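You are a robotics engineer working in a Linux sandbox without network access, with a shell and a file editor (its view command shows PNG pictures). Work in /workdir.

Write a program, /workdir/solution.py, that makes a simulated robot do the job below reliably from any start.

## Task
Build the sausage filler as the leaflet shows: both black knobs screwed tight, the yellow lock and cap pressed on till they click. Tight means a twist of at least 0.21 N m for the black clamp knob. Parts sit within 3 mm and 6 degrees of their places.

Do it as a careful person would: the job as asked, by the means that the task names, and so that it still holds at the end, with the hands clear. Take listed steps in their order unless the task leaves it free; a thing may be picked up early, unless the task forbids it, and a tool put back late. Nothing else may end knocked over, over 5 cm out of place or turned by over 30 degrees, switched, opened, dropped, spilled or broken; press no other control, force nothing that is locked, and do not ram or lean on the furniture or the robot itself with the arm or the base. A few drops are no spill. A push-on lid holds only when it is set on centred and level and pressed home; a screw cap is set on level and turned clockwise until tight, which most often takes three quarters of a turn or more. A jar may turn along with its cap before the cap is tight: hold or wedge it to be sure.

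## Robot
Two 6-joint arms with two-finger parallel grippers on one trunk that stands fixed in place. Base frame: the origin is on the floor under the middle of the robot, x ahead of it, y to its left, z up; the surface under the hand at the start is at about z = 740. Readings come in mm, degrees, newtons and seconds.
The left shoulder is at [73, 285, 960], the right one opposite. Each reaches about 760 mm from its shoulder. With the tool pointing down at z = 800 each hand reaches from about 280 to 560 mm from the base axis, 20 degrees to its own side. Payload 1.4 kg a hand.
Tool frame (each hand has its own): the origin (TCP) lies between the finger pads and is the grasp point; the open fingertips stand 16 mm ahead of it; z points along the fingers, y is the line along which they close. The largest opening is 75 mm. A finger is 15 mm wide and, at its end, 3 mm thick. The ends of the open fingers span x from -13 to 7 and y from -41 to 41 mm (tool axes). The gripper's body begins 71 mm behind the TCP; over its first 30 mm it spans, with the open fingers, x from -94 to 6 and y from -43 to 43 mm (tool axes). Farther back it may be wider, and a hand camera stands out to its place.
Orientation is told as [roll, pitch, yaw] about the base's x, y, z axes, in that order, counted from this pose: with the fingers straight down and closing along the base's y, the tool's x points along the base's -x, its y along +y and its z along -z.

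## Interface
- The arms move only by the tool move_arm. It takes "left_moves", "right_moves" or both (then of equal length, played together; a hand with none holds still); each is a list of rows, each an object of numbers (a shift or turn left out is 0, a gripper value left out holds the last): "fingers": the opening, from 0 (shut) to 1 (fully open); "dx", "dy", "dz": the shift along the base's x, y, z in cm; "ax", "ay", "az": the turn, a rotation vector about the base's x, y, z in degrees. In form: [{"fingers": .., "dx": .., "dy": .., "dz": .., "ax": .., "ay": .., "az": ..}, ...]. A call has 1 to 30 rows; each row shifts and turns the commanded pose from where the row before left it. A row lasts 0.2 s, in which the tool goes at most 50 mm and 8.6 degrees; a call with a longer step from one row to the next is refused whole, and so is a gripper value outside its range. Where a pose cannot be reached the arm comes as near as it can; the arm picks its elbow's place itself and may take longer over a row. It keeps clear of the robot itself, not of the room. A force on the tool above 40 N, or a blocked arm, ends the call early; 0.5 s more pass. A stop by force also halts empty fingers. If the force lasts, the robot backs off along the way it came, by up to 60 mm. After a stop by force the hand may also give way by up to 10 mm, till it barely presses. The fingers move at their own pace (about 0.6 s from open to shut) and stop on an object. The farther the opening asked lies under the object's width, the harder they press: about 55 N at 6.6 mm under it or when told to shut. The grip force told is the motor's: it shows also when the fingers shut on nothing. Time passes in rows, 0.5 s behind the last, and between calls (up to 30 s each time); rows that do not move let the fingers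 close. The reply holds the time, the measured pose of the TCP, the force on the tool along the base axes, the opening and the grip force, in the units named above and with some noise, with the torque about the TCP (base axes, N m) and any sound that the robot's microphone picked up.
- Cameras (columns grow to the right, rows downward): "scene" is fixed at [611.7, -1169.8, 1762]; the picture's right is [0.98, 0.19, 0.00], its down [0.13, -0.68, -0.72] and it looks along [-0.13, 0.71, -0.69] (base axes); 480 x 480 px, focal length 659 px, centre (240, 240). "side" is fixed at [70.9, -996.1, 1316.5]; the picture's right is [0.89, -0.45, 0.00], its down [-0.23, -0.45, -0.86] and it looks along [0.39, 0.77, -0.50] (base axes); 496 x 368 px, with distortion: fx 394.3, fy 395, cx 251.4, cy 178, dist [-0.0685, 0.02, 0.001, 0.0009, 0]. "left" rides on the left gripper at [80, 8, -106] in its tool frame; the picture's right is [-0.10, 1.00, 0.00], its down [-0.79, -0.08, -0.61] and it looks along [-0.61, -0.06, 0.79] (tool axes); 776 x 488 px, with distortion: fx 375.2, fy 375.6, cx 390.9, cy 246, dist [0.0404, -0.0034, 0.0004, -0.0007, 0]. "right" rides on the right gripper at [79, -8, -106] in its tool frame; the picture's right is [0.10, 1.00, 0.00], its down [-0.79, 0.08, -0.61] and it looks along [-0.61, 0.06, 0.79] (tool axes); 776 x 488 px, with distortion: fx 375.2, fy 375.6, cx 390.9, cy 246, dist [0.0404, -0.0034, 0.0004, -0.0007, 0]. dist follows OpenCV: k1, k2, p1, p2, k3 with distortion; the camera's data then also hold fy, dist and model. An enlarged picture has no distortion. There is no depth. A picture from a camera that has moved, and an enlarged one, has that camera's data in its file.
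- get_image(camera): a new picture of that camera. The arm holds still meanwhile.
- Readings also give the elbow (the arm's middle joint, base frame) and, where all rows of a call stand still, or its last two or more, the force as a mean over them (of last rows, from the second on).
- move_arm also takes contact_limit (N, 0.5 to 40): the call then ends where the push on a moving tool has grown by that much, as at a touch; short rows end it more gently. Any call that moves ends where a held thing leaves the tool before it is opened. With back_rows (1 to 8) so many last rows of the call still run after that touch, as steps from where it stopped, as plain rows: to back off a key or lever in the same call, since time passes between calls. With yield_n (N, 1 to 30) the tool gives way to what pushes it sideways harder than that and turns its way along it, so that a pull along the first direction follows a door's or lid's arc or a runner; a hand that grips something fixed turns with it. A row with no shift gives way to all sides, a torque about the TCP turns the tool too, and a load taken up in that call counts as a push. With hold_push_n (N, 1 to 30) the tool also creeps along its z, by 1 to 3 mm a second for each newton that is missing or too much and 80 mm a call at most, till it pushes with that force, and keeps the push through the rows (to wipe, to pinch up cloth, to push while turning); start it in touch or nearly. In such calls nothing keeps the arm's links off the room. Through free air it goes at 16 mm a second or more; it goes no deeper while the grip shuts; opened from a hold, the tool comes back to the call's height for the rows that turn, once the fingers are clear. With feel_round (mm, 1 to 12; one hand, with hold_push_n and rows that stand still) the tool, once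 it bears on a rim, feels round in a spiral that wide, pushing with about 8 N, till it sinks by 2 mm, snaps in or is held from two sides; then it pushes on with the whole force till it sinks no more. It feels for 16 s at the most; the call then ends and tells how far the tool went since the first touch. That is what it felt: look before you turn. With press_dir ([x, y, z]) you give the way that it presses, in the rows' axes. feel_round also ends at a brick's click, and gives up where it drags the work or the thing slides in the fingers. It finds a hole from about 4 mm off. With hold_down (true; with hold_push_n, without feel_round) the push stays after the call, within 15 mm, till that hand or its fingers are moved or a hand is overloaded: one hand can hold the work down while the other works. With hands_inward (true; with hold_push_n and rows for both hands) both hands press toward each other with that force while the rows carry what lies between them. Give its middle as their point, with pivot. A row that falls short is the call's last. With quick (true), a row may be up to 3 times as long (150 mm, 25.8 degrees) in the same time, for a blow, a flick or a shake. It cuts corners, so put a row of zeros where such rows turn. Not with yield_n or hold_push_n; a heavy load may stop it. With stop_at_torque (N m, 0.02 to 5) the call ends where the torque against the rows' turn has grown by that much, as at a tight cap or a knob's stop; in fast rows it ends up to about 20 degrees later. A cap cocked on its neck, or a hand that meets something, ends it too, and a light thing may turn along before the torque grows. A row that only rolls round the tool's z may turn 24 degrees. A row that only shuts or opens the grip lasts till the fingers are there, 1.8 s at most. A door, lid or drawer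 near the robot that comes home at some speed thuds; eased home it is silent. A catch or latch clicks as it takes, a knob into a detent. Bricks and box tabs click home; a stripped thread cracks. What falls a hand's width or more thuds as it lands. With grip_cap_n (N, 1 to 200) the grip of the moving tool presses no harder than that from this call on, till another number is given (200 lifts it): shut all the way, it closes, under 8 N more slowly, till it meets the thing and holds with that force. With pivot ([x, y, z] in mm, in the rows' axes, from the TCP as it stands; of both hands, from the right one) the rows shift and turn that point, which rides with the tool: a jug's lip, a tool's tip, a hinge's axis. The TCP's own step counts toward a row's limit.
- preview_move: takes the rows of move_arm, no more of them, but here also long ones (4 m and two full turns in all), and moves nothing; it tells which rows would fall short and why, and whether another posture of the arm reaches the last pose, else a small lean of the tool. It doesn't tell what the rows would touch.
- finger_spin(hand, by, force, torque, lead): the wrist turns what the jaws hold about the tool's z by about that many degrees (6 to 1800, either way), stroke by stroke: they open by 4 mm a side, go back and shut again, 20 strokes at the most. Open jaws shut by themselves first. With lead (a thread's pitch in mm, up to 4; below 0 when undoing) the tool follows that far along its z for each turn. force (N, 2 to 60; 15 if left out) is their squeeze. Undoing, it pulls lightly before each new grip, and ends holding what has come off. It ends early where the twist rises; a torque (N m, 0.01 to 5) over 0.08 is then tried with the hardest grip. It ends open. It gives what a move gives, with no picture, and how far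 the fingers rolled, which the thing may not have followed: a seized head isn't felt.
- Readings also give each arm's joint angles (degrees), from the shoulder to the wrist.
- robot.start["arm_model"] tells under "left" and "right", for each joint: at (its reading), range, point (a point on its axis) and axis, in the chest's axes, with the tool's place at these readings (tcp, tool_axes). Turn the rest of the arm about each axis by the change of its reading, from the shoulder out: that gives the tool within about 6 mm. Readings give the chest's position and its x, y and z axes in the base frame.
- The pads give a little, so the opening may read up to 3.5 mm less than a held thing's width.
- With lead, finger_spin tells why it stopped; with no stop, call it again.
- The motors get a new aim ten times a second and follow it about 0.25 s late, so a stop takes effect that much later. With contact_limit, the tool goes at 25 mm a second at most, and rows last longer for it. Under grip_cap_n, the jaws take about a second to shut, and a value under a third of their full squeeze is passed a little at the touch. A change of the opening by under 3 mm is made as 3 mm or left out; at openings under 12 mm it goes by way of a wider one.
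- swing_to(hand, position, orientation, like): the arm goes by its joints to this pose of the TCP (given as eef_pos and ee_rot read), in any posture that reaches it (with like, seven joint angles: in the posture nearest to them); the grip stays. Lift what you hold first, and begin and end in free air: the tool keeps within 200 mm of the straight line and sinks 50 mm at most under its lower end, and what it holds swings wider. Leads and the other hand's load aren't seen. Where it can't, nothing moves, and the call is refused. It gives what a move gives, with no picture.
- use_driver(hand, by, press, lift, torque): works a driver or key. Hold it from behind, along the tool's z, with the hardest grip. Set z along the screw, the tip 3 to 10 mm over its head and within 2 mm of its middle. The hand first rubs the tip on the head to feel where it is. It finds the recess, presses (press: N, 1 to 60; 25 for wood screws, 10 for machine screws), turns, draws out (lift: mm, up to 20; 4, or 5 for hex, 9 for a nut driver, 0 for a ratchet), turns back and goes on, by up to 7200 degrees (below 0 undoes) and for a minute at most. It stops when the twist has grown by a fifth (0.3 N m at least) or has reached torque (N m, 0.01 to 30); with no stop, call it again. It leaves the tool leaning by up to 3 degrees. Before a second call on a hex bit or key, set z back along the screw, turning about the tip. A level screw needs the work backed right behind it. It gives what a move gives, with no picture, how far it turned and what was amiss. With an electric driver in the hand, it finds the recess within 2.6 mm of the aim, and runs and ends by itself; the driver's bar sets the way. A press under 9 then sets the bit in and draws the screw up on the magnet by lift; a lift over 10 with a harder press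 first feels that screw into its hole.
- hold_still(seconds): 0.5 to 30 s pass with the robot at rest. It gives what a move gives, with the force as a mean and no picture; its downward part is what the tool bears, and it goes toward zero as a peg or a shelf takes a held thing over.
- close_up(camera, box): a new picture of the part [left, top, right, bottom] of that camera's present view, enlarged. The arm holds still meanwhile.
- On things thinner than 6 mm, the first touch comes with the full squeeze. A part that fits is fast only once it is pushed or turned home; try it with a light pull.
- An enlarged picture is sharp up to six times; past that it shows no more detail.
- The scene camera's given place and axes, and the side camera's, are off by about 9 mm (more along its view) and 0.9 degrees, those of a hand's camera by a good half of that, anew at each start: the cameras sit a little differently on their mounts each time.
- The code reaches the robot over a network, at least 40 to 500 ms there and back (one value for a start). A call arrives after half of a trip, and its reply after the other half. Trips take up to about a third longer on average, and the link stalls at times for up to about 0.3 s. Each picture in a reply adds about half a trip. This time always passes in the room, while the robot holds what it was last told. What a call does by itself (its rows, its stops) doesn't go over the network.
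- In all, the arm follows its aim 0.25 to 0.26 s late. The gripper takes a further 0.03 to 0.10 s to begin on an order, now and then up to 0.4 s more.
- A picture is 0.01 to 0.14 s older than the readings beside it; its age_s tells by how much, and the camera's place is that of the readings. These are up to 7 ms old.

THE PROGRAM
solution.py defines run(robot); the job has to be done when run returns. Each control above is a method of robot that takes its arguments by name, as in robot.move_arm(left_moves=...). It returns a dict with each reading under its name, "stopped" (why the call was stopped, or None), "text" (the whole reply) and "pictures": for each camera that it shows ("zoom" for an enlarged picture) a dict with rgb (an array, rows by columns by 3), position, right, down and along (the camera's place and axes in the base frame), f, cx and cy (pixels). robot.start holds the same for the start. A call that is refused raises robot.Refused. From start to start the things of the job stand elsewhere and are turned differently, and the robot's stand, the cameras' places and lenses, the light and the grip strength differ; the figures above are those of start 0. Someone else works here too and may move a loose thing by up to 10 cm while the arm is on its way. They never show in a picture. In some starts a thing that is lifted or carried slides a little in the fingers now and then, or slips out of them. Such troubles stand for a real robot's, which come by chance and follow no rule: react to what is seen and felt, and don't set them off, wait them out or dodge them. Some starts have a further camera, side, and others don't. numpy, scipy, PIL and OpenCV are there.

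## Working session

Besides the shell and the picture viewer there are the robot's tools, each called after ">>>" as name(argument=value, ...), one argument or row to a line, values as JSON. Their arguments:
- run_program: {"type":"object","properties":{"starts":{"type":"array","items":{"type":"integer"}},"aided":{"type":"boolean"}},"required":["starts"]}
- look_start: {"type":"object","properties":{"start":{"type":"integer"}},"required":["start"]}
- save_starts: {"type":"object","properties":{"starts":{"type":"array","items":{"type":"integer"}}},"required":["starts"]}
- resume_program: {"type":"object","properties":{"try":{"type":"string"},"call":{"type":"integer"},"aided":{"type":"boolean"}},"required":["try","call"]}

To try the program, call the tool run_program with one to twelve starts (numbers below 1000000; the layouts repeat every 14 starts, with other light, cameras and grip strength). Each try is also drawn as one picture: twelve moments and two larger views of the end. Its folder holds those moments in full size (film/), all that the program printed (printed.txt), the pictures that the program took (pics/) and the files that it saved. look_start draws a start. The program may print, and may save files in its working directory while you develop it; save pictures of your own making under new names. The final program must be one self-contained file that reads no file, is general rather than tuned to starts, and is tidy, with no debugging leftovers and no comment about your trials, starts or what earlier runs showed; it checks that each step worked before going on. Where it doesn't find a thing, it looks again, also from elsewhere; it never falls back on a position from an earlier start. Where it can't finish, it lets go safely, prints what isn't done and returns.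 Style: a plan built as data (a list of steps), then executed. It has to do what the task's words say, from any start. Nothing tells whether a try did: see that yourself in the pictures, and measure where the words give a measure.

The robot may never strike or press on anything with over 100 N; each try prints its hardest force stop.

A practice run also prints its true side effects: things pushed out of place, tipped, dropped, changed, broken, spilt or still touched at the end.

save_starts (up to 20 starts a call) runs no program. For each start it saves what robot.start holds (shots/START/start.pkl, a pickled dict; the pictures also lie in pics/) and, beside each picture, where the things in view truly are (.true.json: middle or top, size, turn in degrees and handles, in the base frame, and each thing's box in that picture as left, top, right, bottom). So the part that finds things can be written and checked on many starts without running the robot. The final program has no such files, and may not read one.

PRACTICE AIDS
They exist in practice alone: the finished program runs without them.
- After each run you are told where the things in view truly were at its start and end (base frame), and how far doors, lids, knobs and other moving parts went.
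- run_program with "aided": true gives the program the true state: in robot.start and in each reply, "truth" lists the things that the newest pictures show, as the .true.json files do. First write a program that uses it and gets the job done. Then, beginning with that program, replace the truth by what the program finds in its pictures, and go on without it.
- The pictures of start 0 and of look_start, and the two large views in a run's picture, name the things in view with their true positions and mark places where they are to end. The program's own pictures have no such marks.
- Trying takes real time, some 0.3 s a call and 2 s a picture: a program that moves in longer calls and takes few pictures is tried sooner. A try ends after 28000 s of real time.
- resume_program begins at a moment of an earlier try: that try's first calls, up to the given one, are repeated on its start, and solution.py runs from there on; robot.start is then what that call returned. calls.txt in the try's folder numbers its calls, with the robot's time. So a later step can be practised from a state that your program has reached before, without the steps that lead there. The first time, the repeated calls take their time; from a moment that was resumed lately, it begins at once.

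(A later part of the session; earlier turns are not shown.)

```bash
cd /workdir; ls; wc -l src/*.py; cat build.sh
```

```text
__pycache__
build.sh
dev
mont.py
pics
runs
shots
solution.py
src
start0
truth.py
    91 src/a_geometry.py
   171 src/b_shapes.py
   210 src/c_parts.py
   242 src/d_vision.py
   229 src/e_arm.py
    95 src/f_calibration.py
    70 src/i_rig.py
   104 src/j_survey.py
   239 src/k_scene.py
   347 src/l_planning.py
   334 src/m_skills.py
    34 src/n_plan.py
  2166 total
#!/bin/bash
# build.sh            -> final program;  build.sh dev/xN.py [try call] -> harness with that experiment
cd /workdir
if [ -z "$1" ]; then cat src/*.py > solution.py; else
  cat src/*.py dev/harness.py $1 > solution.py
  if [ -n "$2" ]; then echo "RESUME = ('$2', $3)" >> solution.py; else echo "RESUME = None" >> solution.py; fi
fi
python3 -m py_compile solution.py && wc -l solution.py
```

```bash
cd /workdir; cat src/a_geometry.py src/b_shapes.py src/c_parts.py
```

```text
"""Builds the sausage filler of the leaflet with two arms, guided by the hand cameras.

Lengths are in mm and angles in degrees. A pose is a 4 x 4 matrix.
"""
import copy
import functools
import itertools
from dataclasses import dataclass

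import cv2
import numpy as np
from scipy.optimize import least_squares
from scipy.sparse.csgraph import dijkstra
from scipy.spatial.transform import Rotation

cv2.setNumThreads(1)

TABLE = 740.0
UP = np.array([0.0, 0.0, 1.0])
FINGERS_DOWN = np.diag([-1.0, 1.0, -1.0, 1.0])
CHANCE = np.random.default_rng(0)


class Failed(Exception):
    """A step could not be done."""


# ---------------------------------------------------------------- poses

def pose(rotation=None, position=(0, 0, 0)):
    out = np.eye(4)
    if rotation is not None:
        out[:3, :3] = rotation
    out[:3, 3] = position
    return out


def shift(x=0.0, y=0.0, z=0.0):
    return pose(None, (x, y, z))


def turn(axis, angle):
    """The turn about the x, y or z axis."""
    i, j = {"x": (1, 2), "y": (2, 0), "z": (0, 1)}[axis]
    out = np.eye(4)
    out[i, i] = out[j, j] = np.cos(np.radians(angle))
    out[j, i] = np.sin(np.radians(angle))
    out[i, j] = -out[j, i]
    return out


def inverse(a):
    return pose(a[:3, :3].T, -a[:3, :3].T @ a[:3, 3])


def carry(a, points):
    return np.asarray(points, float) @ a[:3, :3].T + a[:3, 3]


def nudged(a, step):
    """Pose a after a shift and a turn about its own origin, both in the outer axes."""
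    spin = cv2.Rodrigues(np.radians(np.asarray(step[3:], float)))[0]
    return pose(spin @ a[:3, :3], a[:3, 3] + step[:3])


def between(a, b):
    """The step that takes pose a to pose b."""
    spin = Rotation.from_matrix(b[:3, :3] @ a[:3, :3].T).as_rotvec(degrees=True)
    return np.r_[b[:3, 3] - a[:3, 3], spin]


def norm(v):
    return float(np.linalg.norm(v))


def wrap(angle, period=360.0):
    return (angle + period / 2) % period - period / 2


def bearing(v):
    return float(np.degrees(np.arctan2(v[1], v[0])))


def lean(a):
    """How far the z axis of a pose is from the vertical."""
    return float(np.degrees(np.arccos(np.clip(a[2, 2], -1, 1))))


def hand_at(position, heading=0.0, tilt=0.0):
    """A tool pose with the camera looking along the heading and the fingers tilted that way."""
    return shift(*position) @ turn("z", heading) @ turn("y", -tilt) @ FINGERS_DOWN
# ---------------------------------------------------------------- solids

def spaced(low, high, step=6.5):
    return np.linspace(low, high, int(np.ceil((high - low) / step)) + 1)


class Block:
    """A convex solid: a box, with corners cut off by further planes (normal, offset)."""

    def __init__(self, low, high, cuts=()):
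        self.low, self.high = np.array(low, float), np.array(high, float)
        planes = [(*n, d) for n, d in zip(np.eye(3), self.high)]
        planes += [(*-n, -d) for n, d in zip(np.eye(3), self.low)]
        planes += [np.array(cut) / norm(cut[:3]) for cut in cuts]
        planes = np.array(planes, float)
        self.normals, self.offsets = planes[:, :3], planes[:, 3]

    def distance(self, points):
        return (points @ self.normals.T - self.offsets).max(-1)

    def skin(self, step=6.5):
        grid = np.stack(np.meshgrid(*map(spaced, self.low, self.high, [step] * 3)), -1).reshape(-1, 3)
        return grid[np.abs(self.distance(grid)) < 1e-6]

    def hides(self, eye, points):
        rate = (points - eye) @ self.normals.T
        rate[np.abs(rate) < 1e-9] = 1e-9
        t = (self.offsets - self.normals @ eye) / rate
        enter = np.where(rate < 0, t, 0).max(1)
        leave = np.where(rate > 0, t, 1).min(1)
        return (leave - enter) * np.linalg.norm(points - eye, axis=1) > 0.6


class Tube:
    """A solid or hollow cylinder along z."""

    def __init__(self, radius, bottom, top, bore=0.0, at=(0, 0)):
        self.radius, self.bore, self.at = radius, bore, np.array(at, float)
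        self.low = np.r_[self.at - radius, bottom]
        self.high = np.r_[self.at + radius, top]

    def distance(self, points):
        r = np.hypot(points[..., 0] - self.at[0], points[..., 1] - self.at[1])
        side = np.maximum(r - self.radius, self.bore - r) if self.bore else r - self.radius
        return np.maximum(side, np.maximum(self.low[2] - points[..., 2], points[..., 2] - self.high[2]))

    def skin(self):
        hoops = [(r, z) for r in spaced(self.bore, self.radius) for z in spaced(self.low[2], self.high[2])
                 if r in (self.radius, self.bore or None) or z in (self.low[2], self.high[2])]
        return np.vstack([circle(r, z, self.at, int(r) + 3)[:, :3] for r, z in hoops])

    def hides(self, eye, points):
        ray, start = points - eye, eye[:2] - self.at
        a, b = (ray[:, :2] ** 2).sum(1) + 1e-9, ray[:, :2] @ start
        rise = np.where(np.abs(ray[:, 2]) < 1e-9, 1e-9, ray[:, 2])
        ends = np.sort([(self.low[2] - eye[2]) / rise, (self.high[2] - eye[2]) / rise], 0).clip(0, 1)

        def inside(radius):
            half = np.sqrt(np.maximum(b * b - a * (start @ start - radius ** 2), 0))
            return np.maximum(np.minimum((half - b) / a, ends[1]) - np.maximum((-half - b) / a, ends[0]), 0)

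        return (inside(self.radius - 0.1) - inside(self.bore + 0.1)) * np.linalg.norm(ray, axis=1) > 0.6


def line(a, b, count=None, facing=(0, 0, 0)):
    """Points on a straight edge, each with the edge's direction and the side it shows to."""
    a, b = np.array(a, float), np.array(b, float)
    count = count or int(np.clip(norm(b - a) / 3, 4, 24))
    t = np.linspace(0.1, 0.9, count)[:, None]
    return np.c_[a + t * (b - a), np.tile(np.r_[(b - a) / norm(b - a), facing], (count, 1))]


def circle(radius, z, at=(0, 0), count=None):
    a = np.linspace(0, 2 * np.pi, count or int(np.clip(radius * 4, 24, 72)), endpoint=False)
    c, s = np.cos(a), np.sin(a)
    return np.c_[at[0] + radius * c, at[1] + radius * s, z + 0 * a, -s, c, np.zeros((len(a), 4))]


def outline(corners):
    return np.vstack([line(a, b) for a, b in zip(corners, corners[1:] + corners[:1])])


def rectangle(x, y, z):
    return outline([(x, y, z), (-x, y, z), (-x, -y, z), (x, -y, z)])


def uprights(x, y, bottom, top):
    return np.vstack([line((a, b, bottom), (a, b, top)) for a in (x, -x) for b in (y, -y)])


def slab(x, y, bottom, top):
    return Block((-x, -y, bottom), (x, y, top))


class Shape:
    """Solids, sharp edges and round walls (x, y, bottom, top, lower radius, upper radius)."""

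    def __init__(self, solids, edges=(), walls=()):
        self.solids, self.walls = solids, walls
        self.edges = np.vstack(edges) if len(edges) else np.zeros((0, 9))
        self.low = np.min([s.low for s in solids], 0)
        self.high = np.max([s.high for s in solids], 0)
        self.middle, self.reach = (self.low + self.high) / 2, norm(self.high - self.low) / 2

    def skin(self):
        points = np.vstack([s.skin() for s in self.solids])
        return np.random.default_rng(0).permutation(points[self.distance(points) > -0.5])

    def distance(self, points):
        return np.min([s.distance(points) for s in self.solids], 0)

    def hides(self, eye, points):
        return np.any([s.hides(eye, points) for s in self.solids], 0)

    def contours(self, eye):
        """The sharp edges and the outlines of the round walls as seen from the eye."""
        found = [self.edges[((eye - self.edges[:, :3]) * self.edges[:, 6:]).sum(1) >= 0]]
        for x, y, bottom, top, lower, upper in self.walls:
            away = eye[:2] - (x, y)
            slope = (upper - lower) / (top - bottom)
            ratio = (lower + slope * (eye[2] - bottom)) / max(norm(away), 1e-6)
            if abs(ratio) < 0.95:
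                for a in np.arctan2(away[1], away[0]) + np.arccos(ratio) * np.array([1, -1]):
                    c, s = np.cos(a), np.sin(a)
                    found.append(line((x + lower * c, y + lower * s, bottom), (x + upper * c, y + upper * s, top)))
        return np.vstack(found)


class Body:
    """A shape or a camera at a pose; slack is how far (mm, degrees) a fit may move it."""

    def __init__(self, shape, at, slack=None):
        self.shape, self.at, self.slack = shape, at, slack

    def distance(self, points):
        return self.shape.distance(carry(inverse(self.at), points))

    def gaps(self, points):
        """The distances of points, taken as 90 where they are plainly greater."""
        gaps = np.full(len(points), 90.0)
        corners = carry(self.at, list(itertools.product(*zip(self.shape.low, self.shape.high))))
        near = np.flatnonzero(np.abs(points[:, 0] - corners[:, 0].mean()) < np.ptp(corners[:, 0]) / 2 + 75)
        near = near[((points[near] > corners.min(0) - 75) & (points[near] < corners.max(0) + 75)).all(1)]
        if len(near):
            gaps[near] = self.distance(points[near])
        return gaps

    def hides(self, eye, points):
        back = inverse(self.at)
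        return self.shape.hides(carry(back, eye), carry(back, points))

    @property
    def middle(self):
        return carry(self.at, self.shape.middle)

    @property
    def skin(self):
        return carry(self.at, self.shape.skin)


class Group(Shape):
    """Bodies that move as one shape."""

    def __init__(self, members):
        self.solids = members
        self.middle, self.reach = members[0].middle, members[0].shape.reach + 50

    def contours(self, eye):
        found = [(body.shape.contours(carry(inverse(body.at), eye)), body.at) for body in self.solids]
        return np.vstack([np.c_[carry(at, edges[:, :3]), edges[:, 3:6] @ at[:3, :3].T] for edges, at in found])


# ---------------------------------------------------------------- the things

ROD_X, ROD_RADIUS, ROD_TOP = 72.1, 3.95, 203.0
CUP_FLOOR, CUP_TOP, SOCKET_TOP = 55.1, 67.0, 59.6
SLOT_BACK, SLOT_FRONT = -56.1, -61.8


def mirrored(side, low, high):
    xs = sorted((side * low[0], side * high[0]))
    return Block((xs[0], *low[1:]), (xs[1], *high[1:]))


def base_shape(rough=False):
    """The base about its cup's axis, the socket towards -y. The rough one has only the edges that red borders on."""
    solids = [Block((-94.3, -69.3, 5), (94.3, 59.3, 11.4)), Tube(51, 12, CUP_FLOOR), Tube(51, CUP_FLOOR, 65, 45.8),
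              Tube(51, 65, CUP_TOP, 47.5), Block((-25.8, SLOT_BACK, 12), (25.8, -44, SOCKET_TOP))]
    edges = [circle(51.05, CUP_TOP), circle(47.5, CUP_TOP), circle(13.8, CUP_FLOOR, count=36),
             line((-18.6, SLOT_BACK, SOCKET_TOP), (18.6, SLOT_BACK, SOCKET_TOP), 10)]
    walls = [(0, 0, 15, 60, 51.05, 51.05)]
    for s in (1, -1):
        solids += [mirrored(s, (18.6, -65.9, 12), (25.8, SLOT_BACK, SOCKET_TOP)),
                   mirrored(s, (12, -65.9, 12), (18.6, SLOT_FRONT, SOCKET_TOP)),
                   Tube(ROD_RADIUS, 12, ROD_TOP - 1, at=(s * ROD_X, 0)),
                   Tube(7.6, 12, 19, at=(s * ROD_X, 0)), Tube(7.6, 164, 171, at=(s * ROD_X, 0))]
        edges += [line((s * x, -65.9, 15), (s * x, -65.9, 50), 10) for x in (25.85, 11.95)]
        corners = [(11.95, -65.9), (11.95, SLOT_FRONT), (18.6, SLOT_FRONT), (18.6, SLOT_BACK)]
        edges += [line((s * a[0], a[1], SOCKET_TOP), (s * b[0], b[1], SOCKET_TOP)) for a, b in zip(corners, corners[1:])]
        edges.append(circle(2.9, ROD_TOP, (s * ROD_X, 0), 16))
        walls += [(s * ROD_X, 0, 25, 160, ROD_RADIUS, ROD_RADIUS), (s * ROD_X, 0, 175, 202, ROD_RADIUS, ROD_RADIUS)]
    corners = [(-1, -1), (1, -1), (1, 1), (-1, 1)]
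    for a, b in zip(corners, corners[1:] + corners[:1]):
        inward = -np.r_[np.add(a, b), 0]
        edges += [line((94.5 * a[0], 64.5 * a[1] - 5.05, z), (94.5 * b[0], 64.5 * b[1] - 5.05, z), 24, facing)
                  for z, facing in ((11.5, inward), (5.0, -inward))]
    return Shape(solids, edges[2:3] + edges[-8:]) if rough else Shape(solids, edges, walls)


def finger_shape():
    """One finger in the tool's axes, its pad on y = 0, as the hand's camera sees its outline."""
    outer = [(6.05, 3.09, 15), (6.4, 7.64, -11.36), (6.96, 25.3, -54.36)]
    lower = [(5.04, 0.07, 16), (-4.76, 0.07, 16), (-17.28, 0.07, 2.03), (-38.97, 1.5, -22.06)]
    edges = [line(a, b, 14) for a, b in zip(outer, outer[1:])] + [line((6.05, 0.3, 16), (6.05, 2, 16))]
    edges += [line(a, b, 10, (0, -1, 0)) for a, b in zip(lower, lower[1:])]
    return Shape([Block((0, 3, -40), (1, 4, -39))], edges)


def nozzle_shape():
    """The nozzle along z from the back of its flange; y points up."""
    edges = [circle(8.15, 90), circle(6.1, 90)] + [line((x, 17.4, 0), (x, 17.4, 4.8)) for x in (-17.7, 17.7)]
    edges += [rectangle(17.7, 17.3, z) for z in (0, 4.8)]
    solids = [slab(17.5, 17.1, 0.2, 4.6), Tube(10.4, 4.6, 22), Tube(9.2, 22, 46), Tube(8, 46, 90)]
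    return Shape(solids, edges, [(0, 0, 4.8, 18, 10.55, 10.55), (0, 0, 18, 73, 10.55, 8.15), (0, 0, 73, 90, 8.15, 8.15)])


def lock_shape():
    edges = [rectangle(20, 6.45, 0), rectangle(20, 6.45, 18.05), rectangle(18, 4.45, 20.05), uprights(20, 6.45, 0, 18),
             rectangle(17.65, 2.5, -6.05), rectangle(16.65, 1.5, -7.05), uprights(17.65, 2.5, -6, 0)]
    return Shape([slab(19.8, 6.25, 0.2, 18), slab(18, 4.45, 18, 19.9), slab(17.45, 2.3, -6.1, 0.2)], edges)


def ring_shape(radius, bore, top, bottom=0.0):
    edges = [circle(r, z) for r in (radius, bore) for z in (bottom, top)]
    walls = [(0, 0, bottom, top, radius, radius)] if top - bottom > 8 else []
    return Shape([Tube(radius - 0.1, bottom, top, bore + 0.1)], edges, walls)


def seal_shape():
    return Shape([Tube(44.7, 1, 3.2, 28.1), Tube(43.9, 0, 3.9, 28.1)], [circle(44.85, 3.3), circle(45, 1), circle(28, 4), circle(28, 0.1)])


def barrel_shape():
    edges = [circle(45.05, 108.9, count=30), circle(41.95, 110.1), circle(45.05, 1)]
    return Shape([Tube(44.9, 0, 109, 42.05), Tube(44.2, 109, 110, 42.05)], edges, [(0, 0, 3, 107, 45.05, 45.05)])


def piston_shape():
    solids = [Tube(41, 0, 15), Tube(12.2, 15, 24.2), Tube(6.2, 24, 153), slab(4.25, 4.25, 153, 168), Tube(3.3, 168, 178.5)]
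    edges = [circle(41.1, 15), circle(41.1, 1.5), circle(12.4, 24.3, count=24), circle(2.4, 179.2, count=12),
             rectangle(4.46, 4.46, 167.9), rectangle(3.46, 3.46, 168.9), uprights(4.46, 4.46, 154, 167.9)]
    return Shape(solids, edges, [(0, 0, 27, 150, 6.55, 6.55), (0, 0, 169, 178, 3.45, 3.45)])


def bridge_shape():
    edges = [rectangle(88, 21.9, 0), rectangle(88, 21.9, 9.6), uprights(88, 21.9, 0, 9.6), circle(7.64, 9.6)]
    return Shape([slab(87.9, 21.8, 0, 9.5)], edges + [circle(4.67, 9.6, (x, 0)) for x in (-ROD_X, ROD_X)])


def wheel_shape():
    solids = [Tube(44.3, 0, 12, 35.5), Tube(42.3, 12, 13.9, 35.5), slab(10.7, 10.7, 0, 13.7),
              slab(35.5, 3.3, 2, 7.2), slab(3.3, 35.5, 2, 7.2)]
    edges = [circle(r, z, count=48) for r, z in ((44.4, 2), (44.4, 11.9), (42.4, 14), (35.4, 14), (35.4, 0.3))]
    edges += [rectangle(10.8, 10.8, 13.8), rectangle(4.92, 4.92, 13.8)]
    for angle, y in itertools.product((0, 90, 180, 270), (-3.4, 3.4)):
        edges.append(line(*carry(turn("z", angle), [(10.8, y, 7.3), (35.4, y, 7.3)])))
    return Shape(solids, edges)


BASE, ROUGH_BASE, FINGER = base_shape(), base_shape(True), finger_shape()
SEAL_BOARD = Shape([slab(50, 50, 0, 8)] + [Block((-50, y - 3, 8), (50, y + 3, 13.8)) for y in (-25, 25)],
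                   [rectangle(50, 50, 8)] + [line((-50, y, 14), (50, y, 14)) for y in (-28, -22, 22, 28)])
BRIDGE_REST = Shape([slab(75, 28, 0, 8)] + [Block((x - 3, -28, 8), (x + 3, 28, 15.8)) for x in (-48, 48)])
LEAFLET = Shape([Block((0, -210, 0), (195, 210, 265), [(-2, 0, 1, 0)])])
BLADE = Shape([Block((-60, -0.6, -11), (7.2, 9, 16.8), [(0, 1, 0.172, 6.5), (-1, 0, 0.92, 20.2)]),
               Block((-96, -0.6, -75), (7.2, 27, -11), [(0, 1, 0.41, 3.9), (-1, 0, 0.92, 20.2)])])
PALM = Shape([Block((-96, -46, -130), (9, 46, -62))])
HOUSING = Shape([Block((-99, -49, -108), (12, 49, -66)), Block((-84, -40, -225), (-4, 40, -108)),
                 Block((-4, -16, -130), (66, 16, -96)), Block((64, -25, -132), (104, 25, -91))])
STAND = Shape([Block((120, -465, 828), (166, 465, 897))])
PAD = np.array([(6.2, -60), (6.2, 16), (-4.8, 16), (-74.7, -60)])


# ---------------------------------------------------------------- ways to hold them

@dataclass
class Grip:
    """The tool's pose on a part, the fingers' gap on it and on the way to it; a rough grip only moves it about."""
    tool: np.ndarray
    width: float
    opening: float
    cost: float = 0.0
    rough: bool = False


def pinch(point, heading, tilt, depth):
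    """The tool's pose with the point in the middle of the pads and the fingertips that far below it."""
    corners = carry(hand_at((0, 0, 0), 0, tilt), np.c_[PAD[:, 0], np.zeros(4), PAD[:, 1]])
    low = int(corners[:, 2].argmin())
    level = corners[low, 2] + depth
    sides = [np.interp(level, side[:, 2], side[:, 0]) for side in (corners[low::-1], corners[low:])]
    return shift(*point) @ turn("z", heading) @ hand_at((-np.mean(sides), 0, -level), 0, tilt)


TILTS = (-24, -12, 0, 10, 18, 26, 34, 41, 47)


def pinches(points, headings, depth, width, opening, cost=0.0, rough=False, frame=np.eye(4), tilts=TILTS):
    return [Grip(frame @ pinch(point, heading, tilt, depth), width, opening, cost + (abs(tilt - 8) / 35) ** 2, rough)
            for point, heading, tilt in itertools.product(points, headings, tilts)]


def nozzle_grips():
    grips = []
    for along, roll in itertools.product((19, 27, 36, 46), (0, -15, 15, -30, 30)):
        frame = turn("z", roll) @ turn("x", -90) @ turn("z", -90)
        grips += pinches([(along, 0, 0)], (0, 180), 10.5, 20, 38, abs(along - 24) / 40 + abs(roll) / 25, frame=frame)
    return grips


def lock_grips():
    lying, tilts = turn("x", -90), (-31, -26, -15, 0, 15, 28, 36, 42, 47)
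    ends = pinches([(0, -11, 0)], (90, -90), 5.6, 40, 56, frame=lying, tilts=tilts)
    return ends + pinches([(0, -6.5, 0)], (0, 180), 5.6, 27, 44, 0.5, True, lying)


def bridge_grips():
    grips = pinches([(x, 0, 5) for x in (0, -15, 15)], (0,), 6.5, 44, 62)
    for skew in (14, 22, 30, 36):
        grips += pinches([(0, 0, 5)], (skew, -skew), 5, 44 / np.cos(np.radians(skew)), 75, skew / 12, True)
    return grips


def spins(count):
    return np.array([turn("z", angle) for angle in np.arange(count) * 360 / count])


@dataclass(eq=False)
class Kind:
    """A kind of part: how it looks, how it lies on the table, which turns leave it the same, how to hold it."""
    name: str
    shape: Shape
    hue: str
    lying: np.ndarray
    yaws: np.ndarray
    symmetry: np.ndarray
    grips: list
    weight: float
    count: int = 1
    perch: float = 0.0

    @property
    def centre(self):
        return self.shape.skin.mean(0)


ROUND, FLAT = spins(24), np.eye(4)
NOZZLE = Kind("nozzle", nozzle_shape(), "white", shift(0, 42, 18.1) @ turn("x", 96.6), spins(30), spins(1),
              nozzle_grips(), 0.3)
LOCK = Kind("yellow lock", lock_shape(), "yellow", shift(0, 6.5, 6.45) @ turn("x", 90), spins(24), spins(2),
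            lock_grips(), 0.1)
RING = Kind("blue ring", seal_shape(), "blue", FLAT, spins(1), ROUND,
            pinches([(0, 0, 2)], (0,), 5.5, 46, 24), 0.2, perch=14)
BARREL = Kind("barrel", barrel_shape(), "white", FLAT, spins(1), ROUND,
              pinches([(0, 43.5, 101), (0, -43.5, 101)], (0,), 10, 3, 24), 2.0)
PISTON = Kind("piston", piston_shape(), "white", FLAT, spins(1), spins(4),
              pinches([(0, 0, 128)], range(0, 90, 15), 14, 13, 56, tilts=TILTS[3:] + (54,)), 2.0)
BRIDGE = Kind("red bridge", bridge_shape(), "red", FLAT, spins(48)[:24], spins(2), bridge_grips(), 1.0,
              perch=16)
WASHER = Kind("washer", ring_shape(12, 4.45, 3.9), "white", FLAT, spins(1), ROUND,
              pinches([(0, 0, 2.2)], (0,), 2.2, 24, 38), 0.0, 2)
KNOB = Kind("black knob", ring_shape(15.05, 4.28, 16.9, 4.1), "black", FLAT, spins(1), ROUND,
            pinches([(0, 0, 10.5)], (0,), 7.5, 30, 46), 0.2, 2)
WHEEL = Kind("hand wheel", wheel_shape(), "black", FLAT, spins(24)[:6], spins(4),
             pinches([(0, 0, 11.3)], (0,), 3.6, 21.6, 36)
             + [Grip(turn("z", 45) @ grip.tool, 9, 24, grip.cost + 1.5)
                for grip in pinches([(0, 40, 8), (0, -40, 8)], (0,), 6, 9, 24)], 0.6)
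CAP = Kind("yellow cap", Shape([Tube(8.9, 0, 15)], [circle(9, 0), circle(9, 15)], [(0, 0, 0, 15, 9, 9)]), "yellow",
           FLAT, spins(1), ROUND, pinches([(0, 0, 9)], (0,), 6.5, 18, 34), 0.0)
KINDS = (BRIDGE, RING, WHEEL, BARREL, PISTON, LOCK, KNOB, CAP, NOZZLE, WASHER)
```

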